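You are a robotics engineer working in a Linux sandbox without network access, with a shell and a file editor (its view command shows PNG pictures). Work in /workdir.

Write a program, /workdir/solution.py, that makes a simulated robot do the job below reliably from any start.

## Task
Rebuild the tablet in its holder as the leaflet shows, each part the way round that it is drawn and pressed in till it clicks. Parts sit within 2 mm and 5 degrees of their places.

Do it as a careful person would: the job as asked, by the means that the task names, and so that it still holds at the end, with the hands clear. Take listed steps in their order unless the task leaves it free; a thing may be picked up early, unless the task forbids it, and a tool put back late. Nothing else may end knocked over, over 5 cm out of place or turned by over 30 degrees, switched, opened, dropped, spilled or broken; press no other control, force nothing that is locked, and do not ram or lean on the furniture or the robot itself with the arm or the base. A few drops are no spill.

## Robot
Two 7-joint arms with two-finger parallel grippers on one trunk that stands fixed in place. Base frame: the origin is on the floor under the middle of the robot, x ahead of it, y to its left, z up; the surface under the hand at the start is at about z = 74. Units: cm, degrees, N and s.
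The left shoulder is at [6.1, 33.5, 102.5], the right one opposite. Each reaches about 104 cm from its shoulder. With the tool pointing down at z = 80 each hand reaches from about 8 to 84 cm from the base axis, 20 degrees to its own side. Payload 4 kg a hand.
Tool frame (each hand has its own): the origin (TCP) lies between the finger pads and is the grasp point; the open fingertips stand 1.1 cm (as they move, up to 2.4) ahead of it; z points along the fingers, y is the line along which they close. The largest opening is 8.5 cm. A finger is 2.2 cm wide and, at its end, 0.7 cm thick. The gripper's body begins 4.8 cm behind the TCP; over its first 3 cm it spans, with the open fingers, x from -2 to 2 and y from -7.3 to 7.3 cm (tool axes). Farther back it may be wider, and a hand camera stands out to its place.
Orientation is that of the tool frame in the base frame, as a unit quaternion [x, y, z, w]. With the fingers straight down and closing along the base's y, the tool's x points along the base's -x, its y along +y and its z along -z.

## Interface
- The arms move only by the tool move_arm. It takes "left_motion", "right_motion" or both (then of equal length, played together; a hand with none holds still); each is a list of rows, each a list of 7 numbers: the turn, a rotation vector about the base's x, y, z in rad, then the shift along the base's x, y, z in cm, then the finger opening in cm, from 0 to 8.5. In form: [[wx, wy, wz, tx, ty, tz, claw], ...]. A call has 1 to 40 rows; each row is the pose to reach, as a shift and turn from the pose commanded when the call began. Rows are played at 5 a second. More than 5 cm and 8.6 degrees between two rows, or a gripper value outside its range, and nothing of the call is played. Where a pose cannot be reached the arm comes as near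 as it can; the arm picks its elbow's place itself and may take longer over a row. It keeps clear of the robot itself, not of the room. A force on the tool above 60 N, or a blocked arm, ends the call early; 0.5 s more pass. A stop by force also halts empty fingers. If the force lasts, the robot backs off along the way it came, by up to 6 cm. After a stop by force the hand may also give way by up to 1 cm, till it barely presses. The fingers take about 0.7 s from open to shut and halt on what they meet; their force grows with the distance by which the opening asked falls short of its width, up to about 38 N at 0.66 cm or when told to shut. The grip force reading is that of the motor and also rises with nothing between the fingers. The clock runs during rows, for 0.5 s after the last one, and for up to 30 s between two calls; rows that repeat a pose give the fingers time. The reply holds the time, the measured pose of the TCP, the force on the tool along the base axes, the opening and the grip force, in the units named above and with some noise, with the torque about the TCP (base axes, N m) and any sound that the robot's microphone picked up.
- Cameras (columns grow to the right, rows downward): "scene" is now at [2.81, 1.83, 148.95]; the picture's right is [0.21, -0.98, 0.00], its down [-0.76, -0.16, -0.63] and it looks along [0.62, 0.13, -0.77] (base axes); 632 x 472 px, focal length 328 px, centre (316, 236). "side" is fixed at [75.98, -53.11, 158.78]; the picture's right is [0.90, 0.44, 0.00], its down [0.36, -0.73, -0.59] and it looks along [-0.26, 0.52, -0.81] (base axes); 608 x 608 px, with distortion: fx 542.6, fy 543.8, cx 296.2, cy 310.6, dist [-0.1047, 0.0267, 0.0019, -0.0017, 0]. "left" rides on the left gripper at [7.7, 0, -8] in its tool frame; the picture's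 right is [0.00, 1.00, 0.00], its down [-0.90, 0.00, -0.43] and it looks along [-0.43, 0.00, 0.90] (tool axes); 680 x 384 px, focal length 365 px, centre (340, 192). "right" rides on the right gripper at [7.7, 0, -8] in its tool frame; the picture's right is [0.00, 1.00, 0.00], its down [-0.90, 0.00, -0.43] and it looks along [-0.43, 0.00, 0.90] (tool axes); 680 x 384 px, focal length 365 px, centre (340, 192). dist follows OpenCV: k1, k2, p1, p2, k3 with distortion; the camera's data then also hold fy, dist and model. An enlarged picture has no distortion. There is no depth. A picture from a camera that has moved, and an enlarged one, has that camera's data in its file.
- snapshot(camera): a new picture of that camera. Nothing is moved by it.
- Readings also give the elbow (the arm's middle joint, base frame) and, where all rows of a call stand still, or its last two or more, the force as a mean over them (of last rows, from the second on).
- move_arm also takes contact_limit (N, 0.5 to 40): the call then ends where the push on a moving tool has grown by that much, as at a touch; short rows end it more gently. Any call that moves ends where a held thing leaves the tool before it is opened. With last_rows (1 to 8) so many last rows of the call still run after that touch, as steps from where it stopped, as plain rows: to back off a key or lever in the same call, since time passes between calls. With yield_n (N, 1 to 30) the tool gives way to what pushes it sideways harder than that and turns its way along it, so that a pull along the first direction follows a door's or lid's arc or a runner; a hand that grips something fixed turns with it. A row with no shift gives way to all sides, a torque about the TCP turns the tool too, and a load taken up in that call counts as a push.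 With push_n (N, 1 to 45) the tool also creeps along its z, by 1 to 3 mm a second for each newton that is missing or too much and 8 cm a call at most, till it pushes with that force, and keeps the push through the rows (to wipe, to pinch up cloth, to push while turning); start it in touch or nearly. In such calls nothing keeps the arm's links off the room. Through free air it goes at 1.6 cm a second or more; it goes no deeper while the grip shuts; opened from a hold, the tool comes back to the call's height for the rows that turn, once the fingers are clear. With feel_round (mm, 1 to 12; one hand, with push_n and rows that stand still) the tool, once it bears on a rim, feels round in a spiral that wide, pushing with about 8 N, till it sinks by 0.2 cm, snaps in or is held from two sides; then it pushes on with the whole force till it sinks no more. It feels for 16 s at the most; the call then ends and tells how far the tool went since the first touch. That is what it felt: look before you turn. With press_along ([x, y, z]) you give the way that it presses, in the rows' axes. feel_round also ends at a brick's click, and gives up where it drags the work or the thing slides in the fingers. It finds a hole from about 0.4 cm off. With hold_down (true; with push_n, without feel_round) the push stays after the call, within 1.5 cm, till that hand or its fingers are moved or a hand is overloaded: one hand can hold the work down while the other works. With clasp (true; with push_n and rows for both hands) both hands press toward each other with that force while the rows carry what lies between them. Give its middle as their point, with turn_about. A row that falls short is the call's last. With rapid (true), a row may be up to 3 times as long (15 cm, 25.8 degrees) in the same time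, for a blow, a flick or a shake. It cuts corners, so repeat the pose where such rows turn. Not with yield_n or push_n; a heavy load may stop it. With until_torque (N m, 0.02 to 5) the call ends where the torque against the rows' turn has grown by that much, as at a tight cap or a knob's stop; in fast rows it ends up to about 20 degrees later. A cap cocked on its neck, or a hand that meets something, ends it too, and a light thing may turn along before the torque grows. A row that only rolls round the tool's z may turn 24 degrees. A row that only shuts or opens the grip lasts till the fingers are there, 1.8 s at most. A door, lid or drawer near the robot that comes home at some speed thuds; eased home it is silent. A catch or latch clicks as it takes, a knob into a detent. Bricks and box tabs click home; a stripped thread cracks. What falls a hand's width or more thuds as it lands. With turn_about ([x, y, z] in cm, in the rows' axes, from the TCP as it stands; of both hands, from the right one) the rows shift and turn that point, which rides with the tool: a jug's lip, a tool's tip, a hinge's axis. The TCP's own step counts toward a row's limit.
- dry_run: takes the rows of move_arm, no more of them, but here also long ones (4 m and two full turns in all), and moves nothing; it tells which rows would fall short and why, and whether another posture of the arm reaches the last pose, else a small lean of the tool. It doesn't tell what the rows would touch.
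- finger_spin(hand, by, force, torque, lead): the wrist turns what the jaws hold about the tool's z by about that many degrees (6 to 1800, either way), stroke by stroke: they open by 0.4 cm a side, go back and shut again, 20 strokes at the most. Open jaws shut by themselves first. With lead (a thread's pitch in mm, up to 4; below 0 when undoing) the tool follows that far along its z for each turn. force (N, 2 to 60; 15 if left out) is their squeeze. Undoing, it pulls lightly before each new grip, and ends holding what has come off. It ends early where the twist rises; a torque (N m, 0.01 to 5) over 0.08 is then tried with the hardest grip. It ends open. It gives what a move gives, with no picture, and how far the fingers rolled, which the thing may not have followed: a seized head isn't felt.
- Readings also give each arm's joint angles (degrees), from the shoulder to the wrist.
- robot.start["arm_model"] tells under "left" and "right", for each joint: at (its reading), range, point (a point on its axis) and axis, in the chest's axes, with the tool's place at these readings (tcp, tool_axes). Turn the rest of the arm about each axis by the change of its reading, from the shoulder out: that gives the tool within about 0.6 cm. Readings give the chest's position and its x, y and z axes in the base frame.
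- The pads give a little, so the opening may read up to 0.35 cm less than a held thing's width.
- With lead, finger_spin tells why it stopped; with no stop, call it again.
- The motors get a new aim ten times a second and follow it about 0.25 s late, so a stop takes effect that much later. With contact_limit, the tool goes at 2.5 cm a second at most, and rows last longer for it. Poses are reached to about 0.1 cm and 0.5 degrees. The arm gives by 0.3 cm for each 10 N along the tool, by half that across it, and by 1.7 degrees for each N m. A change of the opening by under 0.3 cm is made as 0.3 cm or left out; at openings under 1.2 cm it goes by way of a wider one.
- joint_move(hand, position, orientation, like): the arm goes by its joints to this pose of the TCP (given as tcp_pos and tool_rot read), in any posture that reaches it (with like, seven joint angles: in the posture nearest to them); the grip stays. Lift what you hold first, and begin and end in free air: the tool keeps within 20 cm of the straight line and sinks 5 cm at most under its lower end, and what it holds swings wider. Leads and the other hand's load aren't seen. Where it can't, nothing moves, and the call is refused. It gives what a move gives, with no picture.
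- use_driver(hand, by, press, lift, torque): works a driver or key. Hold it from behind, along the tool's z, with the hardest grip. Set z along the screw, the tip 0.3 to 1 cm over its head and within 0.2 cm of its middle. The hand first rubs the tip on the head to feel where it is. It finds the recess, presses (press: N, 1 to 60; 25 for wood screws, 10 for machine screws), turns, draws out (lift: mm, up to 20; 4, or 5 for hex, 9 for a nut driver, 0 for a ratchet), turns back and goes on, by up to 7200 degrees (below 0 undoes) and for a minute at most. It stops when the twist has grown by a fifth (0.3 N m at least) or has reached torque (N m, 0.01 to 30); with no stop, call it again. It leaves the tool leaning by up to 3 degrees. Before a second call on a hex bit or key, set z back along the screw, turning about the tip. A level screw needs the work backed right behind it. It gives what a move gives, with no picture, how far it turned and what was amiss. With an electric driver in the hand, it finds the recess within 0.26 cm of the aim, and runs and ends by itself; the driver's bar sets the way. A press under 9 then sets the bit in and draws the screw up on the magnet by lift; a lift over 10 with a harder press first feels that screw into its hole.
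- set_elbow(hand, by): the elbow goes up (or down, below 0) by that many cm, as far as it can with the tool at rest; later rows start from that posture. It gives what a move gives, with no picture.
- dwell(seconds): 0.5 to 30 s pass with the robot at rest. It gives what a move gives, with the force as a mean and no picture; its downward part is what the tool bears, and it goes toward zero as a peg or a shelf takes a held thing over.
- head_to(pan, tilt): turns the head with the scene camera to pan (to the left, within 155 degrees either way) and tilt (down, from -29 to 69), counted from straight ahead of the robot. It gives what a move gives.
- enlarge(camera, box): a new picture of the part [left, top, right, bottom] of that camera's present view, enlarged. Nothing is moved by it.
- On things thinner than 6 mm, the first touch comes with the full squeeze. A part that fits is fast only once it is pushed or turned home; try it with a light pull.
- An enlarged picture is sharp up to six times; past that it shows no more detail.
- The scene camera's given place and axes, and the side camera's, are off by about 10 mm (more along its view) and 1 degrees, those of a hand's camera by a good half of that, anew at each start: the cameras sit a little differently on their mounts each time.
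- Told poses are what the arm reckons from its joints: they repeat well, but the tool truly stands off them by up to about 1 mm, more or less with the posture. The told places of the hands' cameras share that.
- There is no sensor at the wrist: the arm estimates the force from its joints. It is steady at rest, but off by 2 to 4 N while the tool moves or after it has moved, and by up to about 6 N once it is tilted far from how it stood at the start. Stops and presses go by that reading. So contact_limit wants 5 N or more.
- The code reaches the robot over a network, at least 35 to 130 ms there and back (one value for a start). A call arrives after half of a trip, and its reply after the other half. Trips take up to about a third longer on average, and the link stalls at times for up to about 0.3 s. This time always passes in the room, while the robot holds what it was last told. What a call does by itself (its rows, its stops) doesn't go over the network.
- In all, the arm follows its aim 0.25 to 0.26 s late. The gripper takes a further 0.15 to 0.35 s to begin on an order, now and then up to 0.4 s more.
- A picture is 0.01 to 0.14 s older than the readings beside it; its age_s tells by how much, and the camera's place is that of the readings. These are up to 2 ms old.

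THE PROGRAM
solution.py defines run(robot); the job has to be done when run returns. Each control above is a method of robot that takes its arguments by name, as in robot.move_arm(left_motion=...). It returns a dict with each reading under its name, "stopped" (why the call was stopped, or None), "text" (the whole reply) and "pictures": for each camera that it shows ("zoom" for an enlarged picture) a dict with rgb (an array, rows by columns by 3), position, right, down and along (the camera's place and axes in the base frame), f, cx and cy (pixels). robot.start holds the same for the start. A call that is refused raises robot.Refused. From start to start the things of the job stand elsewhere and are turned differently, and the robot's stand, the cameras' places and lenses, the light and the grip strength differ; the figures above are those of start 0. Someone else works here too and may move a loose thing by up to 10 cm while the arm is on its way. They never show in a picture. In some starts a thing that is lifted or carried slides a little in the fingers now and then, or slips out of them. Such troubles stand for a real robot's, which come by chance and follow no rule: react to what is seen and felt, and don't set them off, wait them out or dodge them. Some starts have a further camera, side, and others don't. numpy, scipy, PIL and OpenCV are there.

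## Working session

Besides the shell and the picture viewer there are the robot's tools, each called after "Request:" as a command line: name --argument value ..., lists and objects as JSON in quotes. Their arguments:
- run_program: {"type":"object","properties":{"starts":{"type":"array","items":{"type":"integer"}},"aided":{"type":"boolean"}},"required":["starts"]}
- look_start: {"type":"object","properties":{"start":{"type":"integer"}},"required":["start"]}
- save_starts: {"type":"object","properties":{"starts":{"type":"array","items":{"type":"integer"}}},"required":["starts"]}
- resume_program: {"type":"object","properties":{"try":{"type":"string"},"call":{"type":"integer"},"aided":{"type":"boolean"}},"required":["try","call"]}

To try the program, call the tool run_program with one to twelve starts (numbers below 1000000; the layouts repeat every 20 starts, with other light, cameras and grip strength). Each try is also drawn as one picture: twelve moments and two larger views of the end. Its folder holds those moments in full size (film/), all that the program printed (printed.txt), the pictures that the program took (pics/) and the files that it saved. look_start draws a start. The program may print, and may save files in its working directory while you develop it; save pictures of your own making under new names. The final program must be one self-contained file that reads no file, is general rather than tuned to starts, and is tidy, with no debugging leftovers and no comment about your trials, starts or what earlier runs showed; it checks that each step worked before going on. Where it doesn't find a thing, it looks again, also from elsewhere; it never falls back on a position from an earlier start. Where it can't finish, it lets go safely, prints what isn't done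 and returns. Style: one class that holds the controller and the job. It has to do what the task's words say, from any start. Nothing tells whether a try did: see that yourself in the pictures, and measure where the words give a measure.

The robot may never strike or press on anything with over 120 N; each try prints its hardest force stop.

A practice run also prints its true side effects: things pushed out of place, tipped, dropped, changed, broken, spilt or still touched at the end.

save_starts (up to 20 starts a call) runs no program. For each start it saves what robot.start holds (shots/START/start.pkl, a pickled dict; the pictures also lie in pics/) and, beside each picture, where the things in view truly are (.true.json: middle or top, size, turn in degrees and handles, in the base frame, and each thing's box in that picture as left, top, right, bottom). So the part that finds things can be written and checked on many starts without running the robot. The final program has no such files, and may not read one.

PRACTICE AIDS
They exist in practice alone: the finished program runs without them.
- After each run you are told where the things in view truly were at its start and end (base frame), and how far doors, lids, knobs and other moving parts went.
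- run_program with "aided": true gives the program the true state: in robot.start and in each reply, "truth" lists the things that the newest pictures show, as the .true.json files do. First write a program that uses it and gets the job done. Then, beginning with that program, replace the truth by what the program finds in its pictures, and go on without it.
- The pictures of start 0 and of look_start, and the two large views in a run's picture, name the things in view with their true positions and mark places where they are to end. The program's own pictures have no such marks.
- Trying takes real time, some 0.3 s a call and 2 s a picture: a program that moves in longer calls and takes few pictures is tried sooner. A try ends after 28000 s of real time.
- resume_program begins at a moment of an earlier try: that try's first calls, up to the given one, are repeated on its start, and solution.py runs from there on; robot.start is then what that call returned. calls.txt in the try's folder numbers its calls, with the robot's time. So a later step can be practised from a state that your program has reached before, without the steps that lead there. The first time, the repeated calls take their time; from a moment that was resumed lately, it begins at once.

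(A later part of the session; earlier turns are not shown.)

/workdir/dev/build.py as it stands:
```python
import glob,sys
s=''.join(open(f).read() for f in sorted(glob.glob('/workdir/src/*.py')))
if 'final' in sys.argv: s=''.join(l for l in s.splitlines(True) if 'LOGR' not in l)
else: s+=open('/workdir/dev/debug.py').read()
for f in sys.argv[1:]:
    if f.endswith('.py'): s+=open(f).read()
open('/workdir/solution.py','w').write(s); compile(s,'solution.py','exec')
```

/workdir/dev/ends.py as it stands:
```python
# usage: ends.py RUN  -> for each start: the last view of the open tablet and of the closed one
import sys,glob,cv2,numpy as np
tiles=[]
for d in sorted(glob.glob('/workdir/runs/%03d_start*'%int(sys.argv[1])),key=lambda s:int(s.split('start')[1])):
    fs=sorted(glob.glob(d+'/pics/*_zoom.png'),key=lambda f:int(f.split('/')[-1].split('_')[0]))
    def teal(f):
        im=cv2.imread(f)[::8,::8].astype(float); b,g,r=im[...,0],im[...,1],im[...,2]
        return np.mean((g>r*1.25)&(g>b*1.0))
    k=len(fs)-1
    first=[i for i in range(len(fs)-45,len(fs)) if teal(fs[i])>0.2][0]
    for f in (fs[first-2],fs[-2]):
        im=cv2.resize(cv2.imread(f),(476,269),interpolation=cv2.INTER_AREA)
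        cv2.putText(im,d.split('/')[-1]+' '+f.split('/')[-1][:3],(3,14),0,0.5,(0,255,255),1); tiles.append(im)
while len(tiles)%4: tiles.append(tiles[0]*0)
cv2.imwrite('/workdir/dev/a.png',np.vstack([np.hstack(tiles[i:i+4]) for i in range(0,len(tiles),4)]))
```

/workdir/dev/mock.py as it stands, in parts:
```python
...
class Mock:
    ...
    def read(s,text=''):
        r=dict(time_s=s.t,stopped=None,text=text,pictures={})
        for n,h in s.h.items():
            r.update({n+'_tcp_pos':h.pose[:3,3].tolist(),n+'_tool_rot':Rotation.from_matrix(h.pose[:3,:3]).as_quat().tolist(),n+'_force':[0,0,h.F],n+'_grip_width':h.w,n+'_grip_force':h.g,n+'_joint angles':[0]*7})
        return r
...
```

```bash
cd /workdir && cat src/c_job.py | sed -n 780,1102p
```

```text
        self.lift(hand)

    def hover(self, hand, thing, pose, aside):
        """Takes a hand over a part or `aside` of it, and so far back that its fingers do not hide the part."""
        claw = thing.spread * (thing is COVER)
        touch = self.pressing_pose(hand, levelled(pose) @ shift(z=thing.height), claw)
        over = shift(z=HOVER + 2 * (thing is COVER)) @ touch
        corners = carry_points(inverse(over) @ pose, corners_of(thing, 0.3))
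        hidden = np.max(1.2 - 0.61 * (corners[:, 2] - 2.5) - corners[:, 0]) * (claw == 0)
        self.travel(hand, self.leaned(hand, over @ shift(-np.clip(hidden, 0, 3), aside), pose[:3, 3]), claw=claw)

    def misfit(self, hand, thing, base, seat, pose, aside=0):
        """Looks at a part near a pose. Gives where it and its place are, how it is off, and if it is face up."""
        self.hover(hand, thing, pose, aside)
        place = (self.poses[base.name] if thing is COVER else self.refresh(hand, base, thing, pose)) @ seat
        view, pose, match = self.sight(hand, thing, levelled(pose, place[2, 3]), 2.0 if thing is COVER else 0.7)
        error = to_vector(inverse(place) @ pose)
        return Record(pose=pose, place=place, way=-error[:2], off=norm(error[:2]),
                      turned=abs(error[5]) * (thing.span > 1), face_up=match + markings([view], thing, pose) > 1.25)

    def square(self, hand, thing, base, seat, pose, sure):
        """Draws a part that lies at or beside its place into that place, harder while it sticks. Gives the place."""
        depth, last = 0.35, np.inf
        for attempt in range(6):
            seen = self.misfit(hand, thing, base, seat, pose)
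            if not (sure or seen.face_up or self.misfit(hand, thing, base, seat, pose, 3).face_up):  # past any glare
                raise Setback("it does not seem to lie face up")
            slack = 0.12 + 0.025 * attempt
            if seen.off < slack and seen.turned < min(2.5 + 0.3 * attempt, np.degrees(slack / norm(thing.half))):
                return seen.place
            depth, last = min(1.2, depth + 0.4 * (seen.off > max(slack, 0.7 * last))), seen.off
            u, v = thing.presses[0]
            if thing is COVER and depth > 0.35:  # this eases its leading edge, which may have sunk behind the wall
                v = -4.9 * np.sign(seen.way[1])
            pose, lying = seen.place, levelled(seen.pose)
            goal = levelled(pose, lying[2, 3]) if thing.span > 1 else shift(*(pose - lying)[:2, 3]) @ lying
            self.draw(hand, lying @ shift(u, v, thing.height), goal @ inverse(lying), thing.spread, depth)
        if thing is COVER and seen.off < 0.4:  # the tablet may have shifted under it
            return seen.place
        self.work.stuck = True
        raise Setback("it does not go into its place")

    def press(self, hand, spot):
        """Presses on a spot with shut fingertips, harder and harder and giving way to the sides, till a click."""
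        touch = self.pressing_pose(hand, spot)
        self.travel(hand, shift(z=HOVER) @ touch, claw=0)
        self.move(hand, shift(z=0.4) @ touch, pace=2, rest=2)
        rest, clicks, aim, load = self.force(hand), self.clicks, touch, np.zeros(3)
        with suppress(Setback):
            while self.clicks == clicks and load[2] < 46 and aim[2, 3] > touch[2, 3] - 3.5:
                give = load[:2] - np.clip(load[:2], -2, 2)
                aim = shift(*give / 40) @ self.dive(hand, 0.4) @ aim
                stir = [shift(x, y) @ aim for x, y in ((0.2, 0), (0, 0.2), (-0.2, 0), (0, -0.2)) if load[2] > 24]
                self.move(hand, aim, *stir, aim, pace=0.3, rest=0)
                load = self.force(hand) - rest
            self.move(hand, touch, pace=0.5, rest=0)
        self.lift(hand)

    def press_home(self, hand, thing, base, place):
        """Presses a part in; if one has popped out meanwhile, also those near it."""
        spots = [place @ shift(u + aside, v + aside, thing.height)
                 for (u, v), aside in zip(thing.presses * 3, (0, 0.15, -0.15))]
        others = [self.poses[into.name] @ seat @ shift(*other.presses[0], other.height)
                  for other, into, seat in self.done if (base is COVER) == (COVER in (other, into))]
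        others.sort(key=lambda spot: norm(spot[:3, 3] - place[:3, 3]))
        for spot in spots + others[:4] * (self.work.popped and thing is not COVER):
            if self.clicks <= len(self.done):
                self.press(hand, spot)
        if self.clicks <= len(self.done):
            if not self.work.doubted:
                raise Setback("it does not click in")
            self.clicks += 1  # the click before was its own after all

    def confirm(self, hand, thing, base, seat):
        """Checks that a part has clicked and lies in its place, from either side if need be. Gives its pose."""
        for aside in (0, 3, -3):
            with suppress(Setback):
                seen = self.misfit(hand, thing, base, seat, self.poses[base.name] @ seat, aside)
                if seen.off < (0.45 if thing is COVER else 0.25) and seen.turned < 5 and self.clicks > len(self.done):
                    return seen.pose
        self.work.doubted = self.clicks > len(self.done)
        self.clicks -= self.work.doubted
        raise Setback("it does not sit right in its place")

    # ------------------------------------------------------------ the back cover

    @staticmethod
    def hinged(cover, tilt):
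        """A pose of the cover with its near edge raised about its far edge."""
        return cover @ shift(*FAR_EDGE) @ turn(x=-tilt) @ shift(*-FAR_EDGE)

    @staticmethod
    def under_edge(grip, pitch, width, back=0.0):
        """A grip on the cover's near edge, opened about its lower pad, drawn back and pitched about that edge."""
        return (shift(*NEAR_EDGE) @ turn(x=-pitch) @ shift(*-NEAR_EDGE) @ grip
                @ shift(0, (width - THICKNESS) / 2, tip(THICKNESS) - tip(width) - back))

    def pinch_cover(self, hand, cover):
        """Slides a finger under the cover's near edge, shuts the grip and raises that edge."""
        grip = shift(*NEAR_EDGE) @ SIDEWAYS @ shift(0, THICKNESS / 2, 1.9 - tip(THICKNESS))
        ready = shift(z=-0.15) @ cover @ self.under_edge(grip, 34, 3.0)
        before = cover @ shift(y=-3.2) @ inverse(cover) @ ready
        self.travel(hand, before, claw=3.0)
        self.move(hand, ready, pace=0.8)
        self.play(hand, [(cover @ self.under_edge(grip, 34, width), width) for width in (2.8, 2.5, 2.2, 2.0, 2.0)])
        rows = []
        for share in np.linspace(0, 1, 13)[1:]:
            pitch = 34 * (1 - share)
            width = (THICKNESS + 1.9 * np.sin(np.radians(pitch))) / np.cos(np.radians(pitch))
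            claw = width - 0.4 if width > 1.6 else 0
            rows.append((self.hinged(cover, 16 * share) @ self.under_edge(grip, pitch, width), claw))
        self.play(hand, rows + rows[-1:] * 2)
        hand.held = inverse(grip)
        if abs(self.width(hand) - THICKNESS) > 0.25:
            raise Setback("the grip missed it")

    def carry_cover(self, hand, cover, seat):
        """Draws the cover back from the leaflet's side and takes it over the tablet."""
        height = cover[2, 3] + 1.5
        back = levelled(shift(y=cover[1, 3] - seat[1, 3]) @ seat @ shift(y=-1), height)
        raised = levelled(cover, height)
        stations = [raised, shift(*back[:2, 3] - cover[:2, 3] + [3, 0]) @ raised, back]
        stations += [shift(y=share * (seat[1, 3] - back[1, 3])) @ back for share in (0.25, 0.5, 0.75, 1)]
        tools = [next(tool for tilt in range(16, 80, 4) for tool in [self.hinged(station, tilt) @ inverse(hand.held)]
                      if self.stretch(hand, tool) > 34 or tilt > 70) for station in stations]
        self.move(hand, *tools, pace=2.0, rest=0)
        self.move(hand, shift(z=0.8) @ self.hinged(seat, 13) @ inverse(hand.held), pace=1.0, rest=2)

    def lay_cover(self, hand, seat):
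        """Sets the held cover's far edge on the tablet and lets its near edge slide off the finger."""
        other, expected = self.hands[0], self.tool(hand) @ hand.held
        self.view_from_above(other, expected[:3, 3], 30)
        view = self.look(other, COVER, expected, 2.0)
        pose, match = best_of(fit([view], COVER.edges, expected @ shift(y=slid), 1.0, [1, 1, 0.3, 3, 3, 3])
                              for slid in (0, 1.2))
        if match > 0.4:
            hand.held = inverse(self.tool(hand)) @ pose
        grip = inverse(hand.held)
        depth = carry_points(grip, (0, 0, tip(THICKNESS)))[1] - NEAR_EDGE[1]
        self.move(hand, shift(z=0.05) @ self.hinged(seat, 13) @ grip, pace=0.2)
        hand.held, self.work.last_seen = None, seat[:3, 3]
        rows = [(self.hinged(seat, 13) @ self.under_edge(grip, 0, width), width) for width in (1.3, 1.9, 2.5, 3, 3)]
        for share in np.linspace(0, 1, 9)[1:]:
            rows.append((self.hinged(seat, 13 - 3.5 * share) @ self.under_edge(grip, 32 * share, 3), 3))
        for share in np.linspace(0, 1, 13)[1:]:
            drawn_back = self.under_edge(grip, 32 + 8 * share, 3, share * depth)
            rows.append((self.hinged(seat, 9.5 - 6 * share) @ drawn_back, 3))
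        self.play(hand, rows)
        self.move(hand, seat @ shift(y=-1.5, z=0.2) @ inverse(seat) @ hand.aim, pace=0.3, rest=0)
        self.move(hand, shift(-2, 0, 8) @ hand.aim)

    def shed_cover(self, hand):
        """Tips a hand that has a finger under the cover till the cover slides off."""
        cover, grip = hand.aim @ hand.held, inverse(hand.held)
        pitch = max(0, 68 - tilt_of(cover))
        self.play(hand, [(cover @ self.under_edge(grip, pitch * share, width, 3 * share ** 3), width)
                         for share in np.linspace(0, 1, 20) for width in [THICKNESS + 4 * share]])

    def bring_cover(self, cover, seat):
        """Takes the cover from its stand and lays it on the tablet."""
        hand = self.hands[1]
        over = self.leaned(hand, cover @ shift(0, -3, 14) @ turn(z=270) @ DOWN, cover[:3, 3])
        cover = self.measure(hand, COVER, cover, over)
        if cover[2, 3] < hand.floor + STAND - 0.6:
            raise Setback("it lies too low for a finger to get under it")
        self.pinch_cover(hand, cover)
        self.carry_cover(hand, cover, seat)
        self.lay_cover(hand, seat @ shift(y=0.15))  # too far is easier to put right than too near

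    def clasp_grip(self, hand, stations):
        """A hand's pose in the cover's frame, with its outer pad on a short side, that it reaches at all stations."""
        edge, grips = shift(-hand.side * COVER.half[0], 0, -0.42), []
        for roll, flip, lean in itertools.product((14, 20, 26), (90, 270), range(-40, 41, 4)):
            grip = (edge @ turn(y=-hand.side * roll) @ shift(hand.side * CLASP / 2) @ turn(z=flip)
                    @ tips_at(lean, CLASP, CORNER * (lean == 0)))
            tools = [shift(z=HOVER) @ station @ grip for station in stations]
            if all(self.reaches(hand, tool) for tool in tools):
                wrists = [self.posture(hand, tool)[1] for tool in tools]
                grips.append((roll + max(lean, -2 * lean) + 0.1 * np.ptp([*wrists, 180]), grip))
        return min(grips, key=lambda entry: entry[0], default=(0, None))[1]

    def move_both(self, grips, *stations):
        """Moves the hands through stations: each a pose of the cover, and how far their pads are to be from it."""
        steps = []
        for (start, gap), (end, next_gap) in zip(stations, stations[1:]):
            way = to_vector(inverse(start) @ end)
            shares = np.linspace(0, 1, int(max(norm(way[:3]) / 2, norm(way[3:]) / 5, 4 * abs(next_gap - gap))) + 2)
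            steps += [(start @ from_vector(share * way), gap + share * (next_gap - gap)) for share in shares]
        self.play(self.hands[0], *[[(pose @ shift(-hand.side * gap) @ grip, CLASP) for pose, gap in steps]
                                   for hand, grip in zip(self.hands, grips)])

    def clasp_cover(self, cover, seat):
        """Lifts the cover between both hands from wherever it has fallen, and lays it on the tablet."""
        height, seat = max(cover[2, 3], seat[2, 3]) + 2.5, shift(z=0.3) @ seat
        route = cover, shift(z=1.5) @ cover, levelled(cover, height), levelled(seat, height), seat, seat
        grips, tries = [self.clasp_grip(hand, route) for hand in self.hands], self.count_try(cover[:3, 3])
        if tries % 3 == 2 or any(grip is None for grip in grips):
            self.drag(cover, COVER.half, tries // 3)
            raise Setback("it had to be drawn clear")
        for index, hand in enumerate(self.hands):
            beside = cover @ shift(-hand.side * 0.8) @ grips[index]
            self.travel(hand, shift(z=HOVER) @ beside, claw=CLASP)
            hand.held = inverse(grips[index])
            self.move(hand, shift(z=1.2) @ beside, pace=1.5, rest=0)
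            self.feel(hand, beside)
            short = self.tool(hand)[2, 3] - beside[2, 3]
            if short > 0.4:
                raise Setback("there is no room for the fingers")
            grips[index] = shift(z=max(0, short - 0.1)) @ grips[index]
        self.move_both(grips, (cover, 0.8), (cover, -0.8))
        if min(hand.side * (hand.aim - self.tool(hand))[:3, 3] @ cover[:3, 0] for hand in self.hands) < 0.25:
            raise Setback("the clasp missed it")
        self.move_both(grips, *[(station, -0.8) for station in route])
        self.move_both(grips, (seat, -0.8), (seat, 0.8), (shift(z=HOVER) @ seat, 0.8))
        self.work.last_seen, self.work.stuck = seat[:3, 3], False
        for hand in self.hands:
            hand.held = None

    # ------------------------------------------------------------ the job

    def reseat(self, thing, base, seat):
        """Draws the tablet back into its holder if it has come to lie on the holder's rim."""
        hand, self.work.jolted = self.nearer_hand(self.holder[:3, 3]), False
        top, home, v = (COVER, hand.holder @ CLOSED, 1.5) if base is COVER else (TABLET, hand.holder, -1.5)
        ends = [(-top.half[0], 0, 0), (top.half[0], 0, 0)]
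        for depth in (0.6, 0.9, 1.2):
            self.park(hand)  # coming from there, the arm has the posture in which it first saw the tablet
            self.travel(hand, self.above(hand, home[:3, 3], 22), claw=8.5)
            self.refresh(hand, base, thing, self.poses[base.name] @ seat)
            pose = self.poses[top.name]
            way = max((carry_points(home, ends) - carry_points(pose, ends))[:, :2], key=norm)
            LOGRESEAT(self, way, norm(way))
            if norm(way) < 0.13:
                return
            way *= 1 + 0.9 / norm(way)  # the arm gives, and the holder's other side stops the tablet
            self.draw(hand, pose @ shift(0, v), shift(*way), 5.5, depth)

    def lay_in(self, thing, base, seat):
        """Gets a part to its place from wherever it is. Gives the hand at work, and its pose if it lay there."""
        place, fresh = self.poses[base.name] @ seat, self.work.before is None
        if fresh:
            lie, pose = thing, self.find(thing)
            self.overview(pose[:3, 3], place[:3, 3])
        else:
            lie, pose = self.trace(thing)
        error = to_vector(inverse(place) @ pose)
        far, angle = (8, 60) if thing is BOARD else (1.5, 6) if thing is COVER else (0.6 * thing.half.min(), 20)
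        near = norm(error[:2]) < far and abs(error[5]) * (thing.span > 1) < angle and self.in_tablet(pose[:3, 3])
        if lie is thing and near and not self.work.stuck:
            return self.nearer_hand(place[:3, 3]), levelled(pose, place[2, 3])
        if self.work.doubted and norm(error[:2]) < 0.3:  # pulling at it would lift the tablet
            raise Impasse("it has clicked in askew")
        if thing is COVER:
            on_stand = norm(pose[:3, 3] - self.work.before.start) < 2.5 and tilt_of(pose) < 3
            (self.bring_cover if on_stand else self.clasp_cover)(pose, place)
            return self.nearer_hand(place[:3, 3]), None
        return self.bring(thing, pose, base, seat) if fresh else self.fetch(thing, lie, pose, base, seat), None

    def fit_part(self, thing, base, seat):
        """One attempt at a step, from whatever state the last one left."""
        hand = self.nearer_hand(carry_points(self.poses[base.name], seat[:3, 3]))
        if self.clicks <= len(self.done):
            hand, found = self.lay_in(thing, base, seat)
            pose = self.poses[base.name] @ seat if found is None else found
            place = self.square(hand, thing, base, shift(z=DETENT) @ seat, pose, found is not None)
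            self.press_home(hand, thing, base, place)
        if self.work.jolted:
            self.reseat(thing, base, seat)
        self.poses[thing.name] = self.confirm(hand, thing, base, seat)

    def recover(self):
        """Puts down what is held and lifts the hands."""
        for hand in self.hands:
            with suppress(Setback):
                if hand.held is not None and abs(hand.held[1, 2]) > 0.9:  # only the cover is held by its faces
                    self.shed_cover(hand)
                elif hand.held is not None and self.holds(hand):
                    drop = hand.floor + TABLE - lowest(hand.aim, self.width(hand))
                    self.move(hand, shift(z=drop) @ hand.aim, pace=0.3, contact_limit=6)
            if not hand.parked:
                self.release(hand)

    def prepare(self):
        for hand in self.hands:
            self.park(hand)
        self.find_tablet()
        for hand in self.hands:
            self.calibrate(hand)
        self.survey_table()

    def persist(self, name, task, *arguments):
        """Tries a task a few times. Gives whether it worked."""
        self.work = self.new_work()
        for _ in range(ATTEMPTS):
            try:
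                task(*arguments)
                return True
            except Exception as trouble:  # whatever it was, the hands must let go safely
                LOGRTROUBLE(trouble)
                print(f"{name}: {trouble}")
                self.recover()
                if isinstance(trouble, Impasse):
                    break
        return False

    def do_step(self, step):
        return self.persist(step[0].name, self.fit_part, *step)

    def run(self):
        if self.persist(TABLET.name, self.prepare):
            for step in STEPS:
                if not self.do_step(step):
                    break
                self.done.append(step)
        for hand in self.hands:
            with suppress(self.robot.Refused):
                self.park(hand)
        left = [step[0].name for step in STEPS[len(self.done):]]
        print("Not fitted: " + ", ".join(left) if left else "The tablet is rebuilt.")


def run(robot):
    Rebuild(robot).run()
```

```bash
cd /workdir && cat dev/tops.py | head -40; python3 dev/tops.py 064; python3 dev/ends.py 064; ls runs | tail -20
```

```text
# usage: tops.py RUN -> for each start: the open tablet, rectified, from the last picture that holds its whole top row
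import sys,glob,cv2,json,re,numpy as np
tiles=[]
for d in sorted(glob.glob('/workdir/runs/%03d_start*'%int(sys.argv[1])),key=lambda s:int(s.split('start')[1])):
    fs=sorted(glob.glob(d+'/pics/*_zoom.png'),key=lambda f:int(f.split('/')[-1].split('_')[0]))
    def teal(f):
        im=cv2.imread(f)[::8,::8].astype(float); b,g,r=im[...,0],im[...,1],im[...,2]
        return np.mean((g>r*1.25)&(g>b*1.0))
    first=[i for i in range(len(fs)-45,len(fs)) if teal(fs[i])>0.2][0]
    def board(f):
        im=cv2.imread(f)[::4,::4].astype(float); b,g,r=im[...,0],im[...,1],im[...,2]
        m=(g>r*1.35)&(g>b*1.15)
        ys=np.nonzero(m)[0]
        return m.mean() if len(ys) and np.percentile(ys,2)>6 else 0
    f=max(fs[first-14:first-1],key=board)
    im=cv2.resize(cv2.imread(f),(612,346),interpolation=cv2.INTER_AREA)
    cv2.putText(im,d.split('/')[-1]+' '+f.split('/')[-1][:3],(3,14),0,0.5,(0,255,255),1); tiles.append(im)
while len(tiles)%3: tiles.append(tiles[0]*0)
cv2.imwrite('/workdir/dev/a.png',np.vstack([np.hstack(tiles[i:i+3]) for i in range(0,len(tiles),3)]))
062_start130
062_start131
063_start120
063_start123
063_start128
064_start132
064_start134
064_start135
064_start136
064_start138
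064_start139
064_start146
064_start153
064_start157
064_start181
065_start146
066_start146
067_start146
068_start146
069_start146
```

```bash
cd /workdir && python3 dev/build.py final && awk 'length>120' solution.py; grep -c LOGR solution.py; diff backups/solution_v14.py solution.py
```

```text
0
301,302c301,302
< def comes_along(before, after, thing, pose):
<     """Whether what lies round a part has risen with the hand from one picture to the next."""
---
> def comes_along(before, after, thing, pose, region):
>     """Whether what lies round a part, in the same region, has risen with the hand from one picture to the next."""
306c306
<     edges, clear = [], True
---
>     edges, clear = [], region(ground) == region(pose[:3, 3])
420c420
<     return outside(thing.shapes[0], carry_points(inverse(pose), place)[:2]) < margin
---
>     return outside(thing.shapes[0], carry_points(inverse(pose), place)[..., :2]) < margin
533c533,534
< STEPS += [(COVER, TABLET, shift(z=0.87)), (PLATE, COVER, shift(0, -2.2)), (WINDOW, COVER, shift(-8, 4.4))]
---
> CLOSED = shift(z=0.87)
> STEPS += [(COVER, TABLET, CLOSED), (PLATE, COVER, shift(0, -2.2)), (WINDOW, COVER, shift(-8, 4.4))]
616a618
>                       jolted=False,        # whether a grip may have lifted the tablet
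622c624
<                       floor=76.0, parked=False, held=None)
---
>                       holder=None, floor=76.0, parked=False, held=None)
838c840
<         self.poses[TABLET.name] = self.holder = self.solve_eye(hand, sightings, tablet, felt)
---
>         self.poses[TABLET.name] = self.holder = hand.holder = self.solve_eye(hand, sightings, tablet, felt)
866c868
<         known = levelled(known, hand.floor + (STEPS[-3][2][2, 3] if base is COVER else 0))
---
>         known = levelled(known, hand.floor + (CLOSED[2, 3] if base is COVER else 0))
1103a1106
>         self.work.jolted |= self.in_tablet(pose[:3, 3])
1111c1114
<             if not comes_along(before, self.look(hand), thing, pose):
---
>             if not comes_along(before, self.look(hand), thing, pose, lambda places: self.in_tablet(places, -0.4)):
1533,1539c1536,1547
<     def reseat(self, base):
<         """Draws the open tablet back into its holder if a grip has lifted it onto the holder's rim."""
<         hand = self.nearer_hand(self.holder[:3, 3])
<         for depth in (0, 0.5, 0.7, 0.9):
<             tablet = self.poses[TABLET.name]
<             way = to_vector(inverse(tablet) @ self.holder) * [1, 1, 0, 0, 0, 1]
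<             if norm(way[:2]) < 0.3 and abs(way[5]) < 2:
---
>     def reseat(self, thing, base, seat):
>         """Draws the tablet back into its holder if it has come to lie on the holder's rim."""
>         hand, self.work.jolted = self.nearer_hand(self.holder[:3, 3]), False
>         top, home, v = (COVER, hand.holder @ CLOSED, 1.5) if base is COVER else (TABLET, hand.holder, -1.5)
>         ends = [(-top.half[0], 0, 0), (top.half[0], 0, 0)]
>         for depth in (0.6, 0.9, 1.2):
>             self.park(hand)  # coming from there, the arm has the posture in which it first saw the tablet
>             self.travel(hand, self.above(hand, home[:3, 3], 22), claw=8.5)
>             self.refresh(hand, base, thing, self.poses[base.name] @ seat)
>             pose = self.poses[top.name]
>             way = max((carry_points(home, ends) - carry_points(pose, ends))[:, :2], key=norm)
>             if norm(way) < 0.13:
1541,1544c1549,1550
<             if depth:  # the first round only takes a better look; the longer way makes up for the arm's give
<                 self.draw(hand, tablet @ shift(0, -1.5), tablet @ from_vector(1.6 * way) @ inverse(tablet), 5.5, depth)
<             self.view_from_above(hand, self.holder[:3, 3], 22)
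<             self.refresh(hand, base)
---
>             way *= 1 + 0.9 / norm(way)  # the arm gives, and the holder's other side stops the tablet
>             self.draw(hand, pose @ shift(0, v), shift(*way), 5.5, depth)
1548,1551c1554
<         fresh = self.work.before is None
<         if fresh and base is not COVER:
<             self.reseat(base)
<         place = self.poses[base.name] @ seat
---
>         place, fresh = self.poses[base.name] @ seat, self.work.before is None
1577a1581,1582
>         if self.work.jolted:
>             self.reseat(thing, base, seat)
```

```bash
cd /workdir && cat dev/ends.py; ls dev/*.png; python3 dev/tops.py 064 && cp dev/a.png dev/tops064.png; python3 dev/ends.py 064; cp dev/a.png dev/ends064.png
```

```text
# usage: ends.py RUN  -> for each start: the last view of the open tablet and of the closed one
import sys,glob,cv2,numpy as np
tiles=[]
for d in sorted(glob.glob('/workdir/runs/%03d_start*'%int(sys.argv[1])),key=lambda s:int(s.split('start')[1])):
    fs=sorted(glob.glob(d+'/pics/*_zoom.png'),key=lambda f:int(f.split('/')[-1].split('_')[0]))
    def teal(f):
        im=cv2.imread(f)[::8,::8].astype(float); b,g,r=im[...,0],im[...,1],im[...,2]
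        return np.mean((g>r*1.25)&(g>b*1.0))
    k=len(fs)-1
    first=[i for i in range(len(fs)-45,len(fs)) if teal(fs[i])>0.2][0]
    for f in (fs[first-2],fs[-2]):
        im=cv2.resize(cv2.imread(f),(476,269),interpolation=cv2.INTER_AREA)
        cv2.putText(im,d.split('/')[-1]+' '+f.split('/')[-1][:3],(3,14),0,0.5,(0,255,255),1); tiles.append(im)
while len(tiles)%4: tiles.append(tiles[0]*0)
cv2.imwrite('/workdir/dev/a.png',np.vstack([np.hstack(tiles[i:i+4]) for i in range(0,len(tiles),4)]))
dev/a.png
dev/b.png
dev/big.png
dev/cover.png
dev/small.png
dev/small_side.png
dev/tablet.png
```

View /workdir/dev/ends064.png

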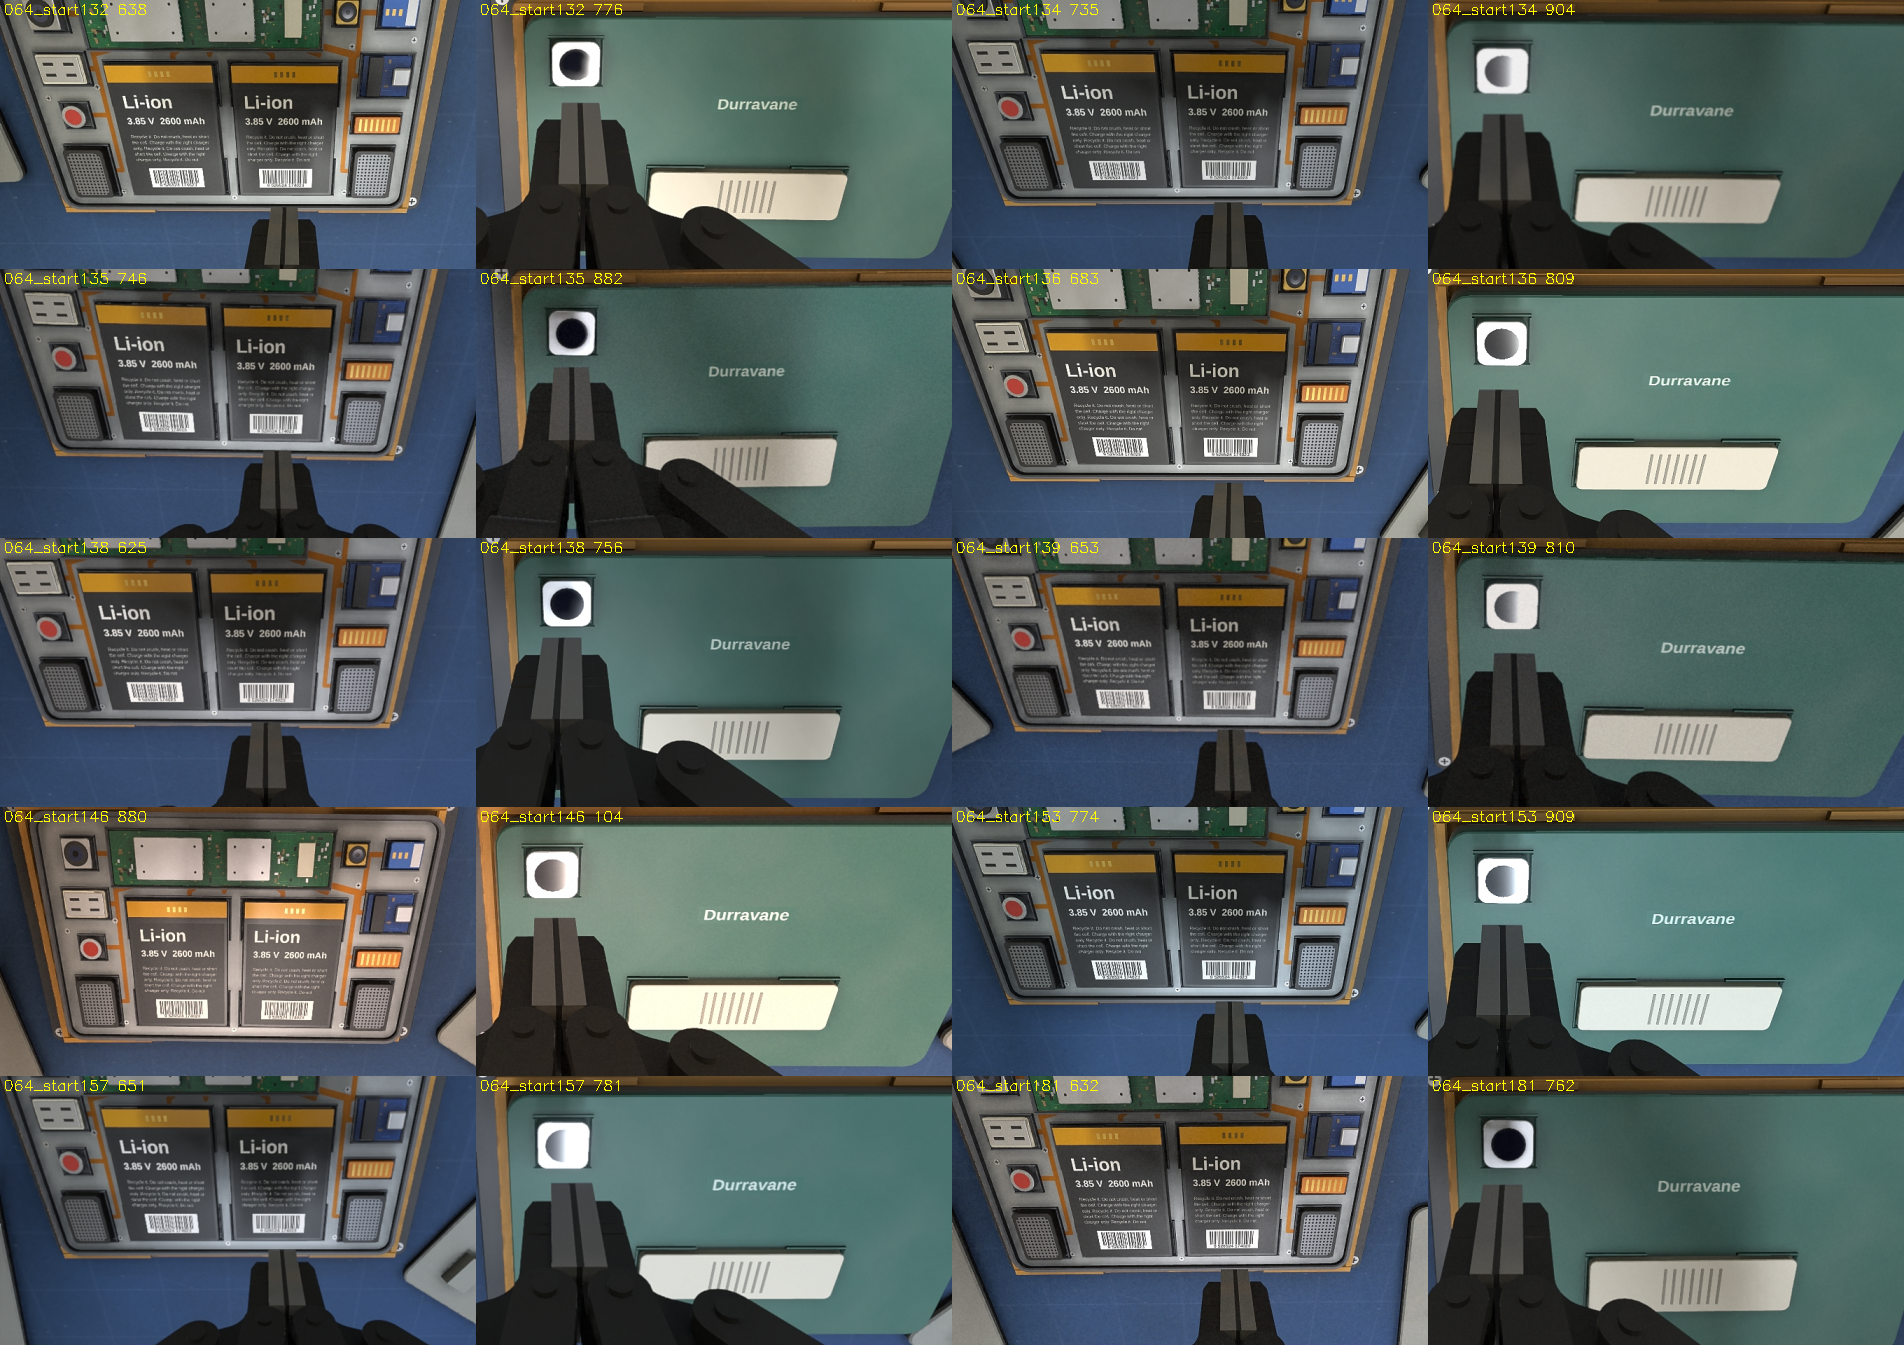

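View /workdir/dev/tops064.png

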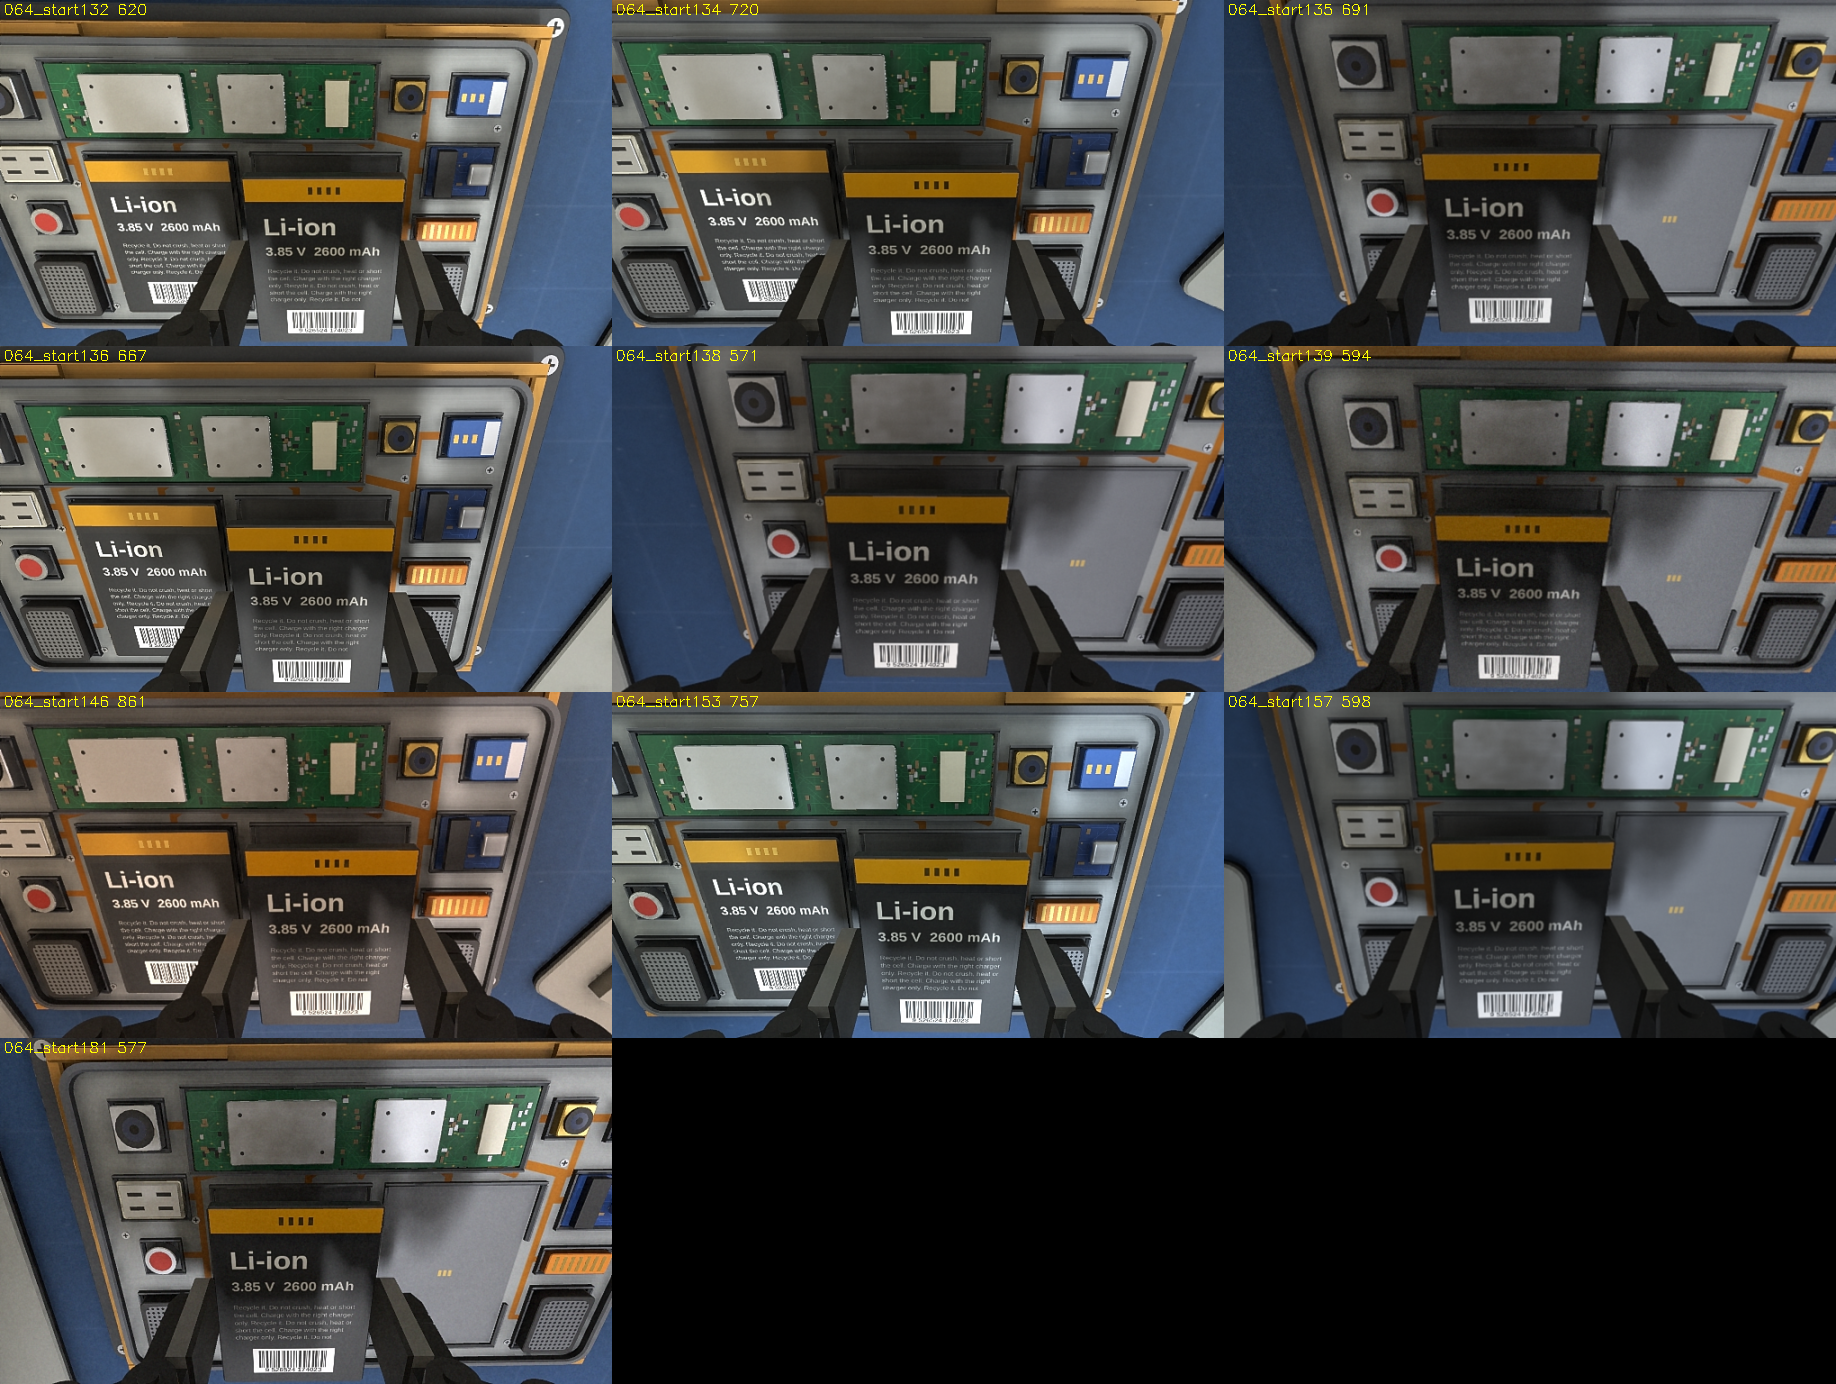

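```bash
cd /workdir && cat runs/064_start139/printed.txt; grep -n -i "joint_move\|refus" runs/064_start139/calls.txt | tail -20; tail -80 runs/064_start139/calls.txt | cut -c1-200 | head -60
```

```text
camera window: it found no way there; nothing moved
The tablet is rebuilt.
209:209 309.3 s joint_move
247:247 352.9 s joint_move
250:250 364.0 s joint_move
283:283 401.3 s joint_move
308:308 438.0 s joint_move
342:342 478.4 s joint_move
378:378 522.4 s joint_move
414:414 564.1 s joint_move
452:452 608.6 s joint_move
490:490 655.0 s joint_move
529:529 701.5 s joint_move
571:571 750.7 s joint_move
607:607 794.0 s joint_move
611:611 805.2 s joint_move
632:632 855.2 s joint_move
657:657 888.8 s joint_move
694:694 930.1 s joint_move
701:701 949.0 s joint_move
724:724 993.8 s joint_move
758:758 1033.0 s joint_move
679 913.9 s move_arm
680 914.9 s move_arm
681 914.9 s enlarge
682 915.1 s enlarge
683 916.1 s move_arm
684 917.7 s move_arm
685 919.1 s move_arm
686 920.3 s move_arm
687 921.5 s move_arm
688 922.6 s move_arm
689 924.0 s move_arm
690 925.0 s move_arm
691 925.1 s enlarge
692 925.3 s enlarge
693 928.5 s move_arm
694 930.1 s joint_move
695 933.5 s move_arm
696 933.6 s snapshot
697 935.2 s move_arm
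698 936.7 s move_arm
699 939.3 s move_arm
700 941.9 s move_arm
701 949.0 s joint_move
702 952.5 s move_arm
703 952.5 s snapshot
704 955.4 s move_arm
705 955.5 s enlarge
706 956.7 s move_arm
707 956.8 s enlarge
708 965.0 s move_arm
709 965.1 s snapshot
710 968.9 s move_arm
711 972.3 s move_arm
712 974.2 s move_arm
713 974.3 s snapshot
714 975.7 s move_arm
715 975.8 s snapshot
716 977.4 s move_arm
717 980.8 s move_arm
718 980.9 s enlarge
719 983.2 s move_arm
720 984.8 s move_arm
721 986.5 s move_arm
722 988.1 s move_arm
723 992.2 s move_arm
724 993.8 s joint_move
725 997.4 s move_arm
726 999.0 s move_arm
727 999.1 s enlarge
728 1000.7 s move_arm
729 1000.8 s enlarge
730 1001.7 s move_arm
731 1004.7 s move_arm
732 1006.3 s move_arm
733 1006.4 s snapshot
734 1007.8 s move_arm
735 1007.9 s snapshot
736 1008.0 s enlarge
737 1009.4 s move_arm
738 1011.8 s move_arm
```

```bash
cd /workdir && sed -n 296,322p solution.py; cat dev/mock.py | head -30
```

```text
    direction = np.dstack([np.sum(gx * gx - gy * gy, 2), np.sum(2 * gx * gy, 2)]) / (square + 0.01)[..., None]
    colour = np.dstack([light[..., 0] - light[..., 1], light[..., 2] - light[..., :2].mean(2)])
    return cv2.GaussianBlur(direction, (0, 0), 0.8), colour


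def comes_along(before, after, thing, pose, region):
    """Whether what lies round a part, in the same region, has risen with the hand from one picture to the next."""
    ground, rise = carry_points(pose, floor_grid(thing.half + 3.5, 8)), after.tool @ inverse(before.tool)
    hide(before, pose, corners_of(thing, 0.25))
    hide(after, rise @ pose, corners_of(thing, 0.25))
    edges, clear = [], region(ground) == region(pose[:3, 3])
    for view, points in (before, ground), (after, ground), (after, carry_points(rise, ground)):
        pixels = project(view, points)
        edges.append(features(sample(softened(view, pose[:3, 3], 0.06), pixels))[0])
        clear &= cv2.erode(sample(view.clear, pixels), np.ones((5, 5))) > 0.99
    unlike_stayed, unlike_rose = (np.sum((edges[0] - later)[clear] ** 2) for later in edges[1:])
    return unlike_stayed > 1.1 * unlike_rose + 3


def floor_grid(half, scale):
    u, v = (np.arange(-round(h * scale), round(h * scale) + 1) / scale for h in half)
    return np.dstack([*np.meshgrid(u, v), np.zeros((len(v), len(u)))])


def drawing(shapes, scale):
    """A thing's picture from above, and the mask of its footprint."""
    grid = floor_grid(shapes[0].half + 4 / scale, scale)[..., :2]
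# kinematic mock for smoke tests. usage: mock.py START [fault words: slip=N move=N off=N]
import sys,os,json,glob,time
os.makedirs('/tmp/mock%s'%sys.argv[1],exist_ok=True); os.chdir('/tmp/mock%s'%sys.argv[1])
exec(compile(open('/workdir/solution.py').read(),'solution.py','exec'))
F=dict(a.split('=') for a in sys.argv[2:])
NAMES={'antenna module':'antenna','tablet battery':'battery'}
MKINDS={s[0].name:s[0] for s in STEPS}
TAB={0:(60,12),9:(70,12),13:(70,7),15:(65,-3)}
class Mock:
    class Refused(Exception): pass
    def __init__(s,n):
        seen={}
        for f in glob.glob('/workdir/shots/%d/pics/*.true.json'%n):
            d=json.load(open(f)); d=d['things'] if isinstance(d,dict) else d
            for t in d: seen[(t['name'],tuple(t['centre']))]=t
        s.parts=[]
        for t in seen.values():
            k=MKINDS[NAMES.get(t['name'],t['name'])]
            s.parts.append(Record(kind=k,pose=shift(*t['centre'][:2],77.25 if k is COVER else 75.51)@turn(z=t['yaw']),seated=False))
        bats=[p for p in s.parts if p.kind is BATTERY]
        s.parts.append(Record(kind=PLATE,pose=shift(*(bats[0].pose[:3,3]+bats[1].pose[:3,3])/2)@turn(z=yaw_of(bats[0].pose))@shift(0,-8.3),seated=False))
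        s.tab=shift(*TAB[n],75.96)@turn(z=-90)
        s.h={n:Record(aim=shift(45,12*k,105)@DOWN,pose=shift(45,12*k,105)@DOWN,w=8.5,held=None,F=0,g=0) for n,k in(('left',1),('right',-1))}
        s.t=0; s.start=s.read(); s.picks=0
    def read(s,text=''):
        r=dict(time_s=s.t,stopped=None,text=text,pictures={})
        for n,h in s.h.items():
            r.update({n+'_tcp_pos':h.pose[:3,3].tolist(),n+'_tool_rot':Rotation.from_matrix(h.pose[:3,:3]).as_quat().tolist(),n+'_force':[0,0,h.F],n+'_grip_width':h.w,n+'_grip_force':h.g,n+'_joint angles':[0]*7})
        return r
    def dwell(s,seconds): return s.read()
```

```bash
cd /workdir && cp solution.py backups/solution_v15.py && rm -rf backups/src_v15 && cp -r src backups/src_v15 && python3 -m pyflakes solution.py 2>/dev/null; python3 -c "import ast;ast.parse(open('solution.py').read())" && (timeout 500 python3 dev/mock.py 0 2>&1 | tail -5)
```

```text
Traceback (most recent call last):
  File "/workdir/dev/mock.py", line 92, in <module>
    m=Mock(int(sys.argv[1])); 'last' in F and STEPS.__setitem__(slice(int(F['last']),-3),[]); run(m); print=builtins.print; print(*_PRINTED,sep='\n'); print('seated',sum(p.seated for p in m.parts),'of',len(m.parts),'t',m.t)
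                                                                                                            ^^^^^^^^
NameError: name 'builtins' is not defined. Did you forget to import 'builtins'?
```

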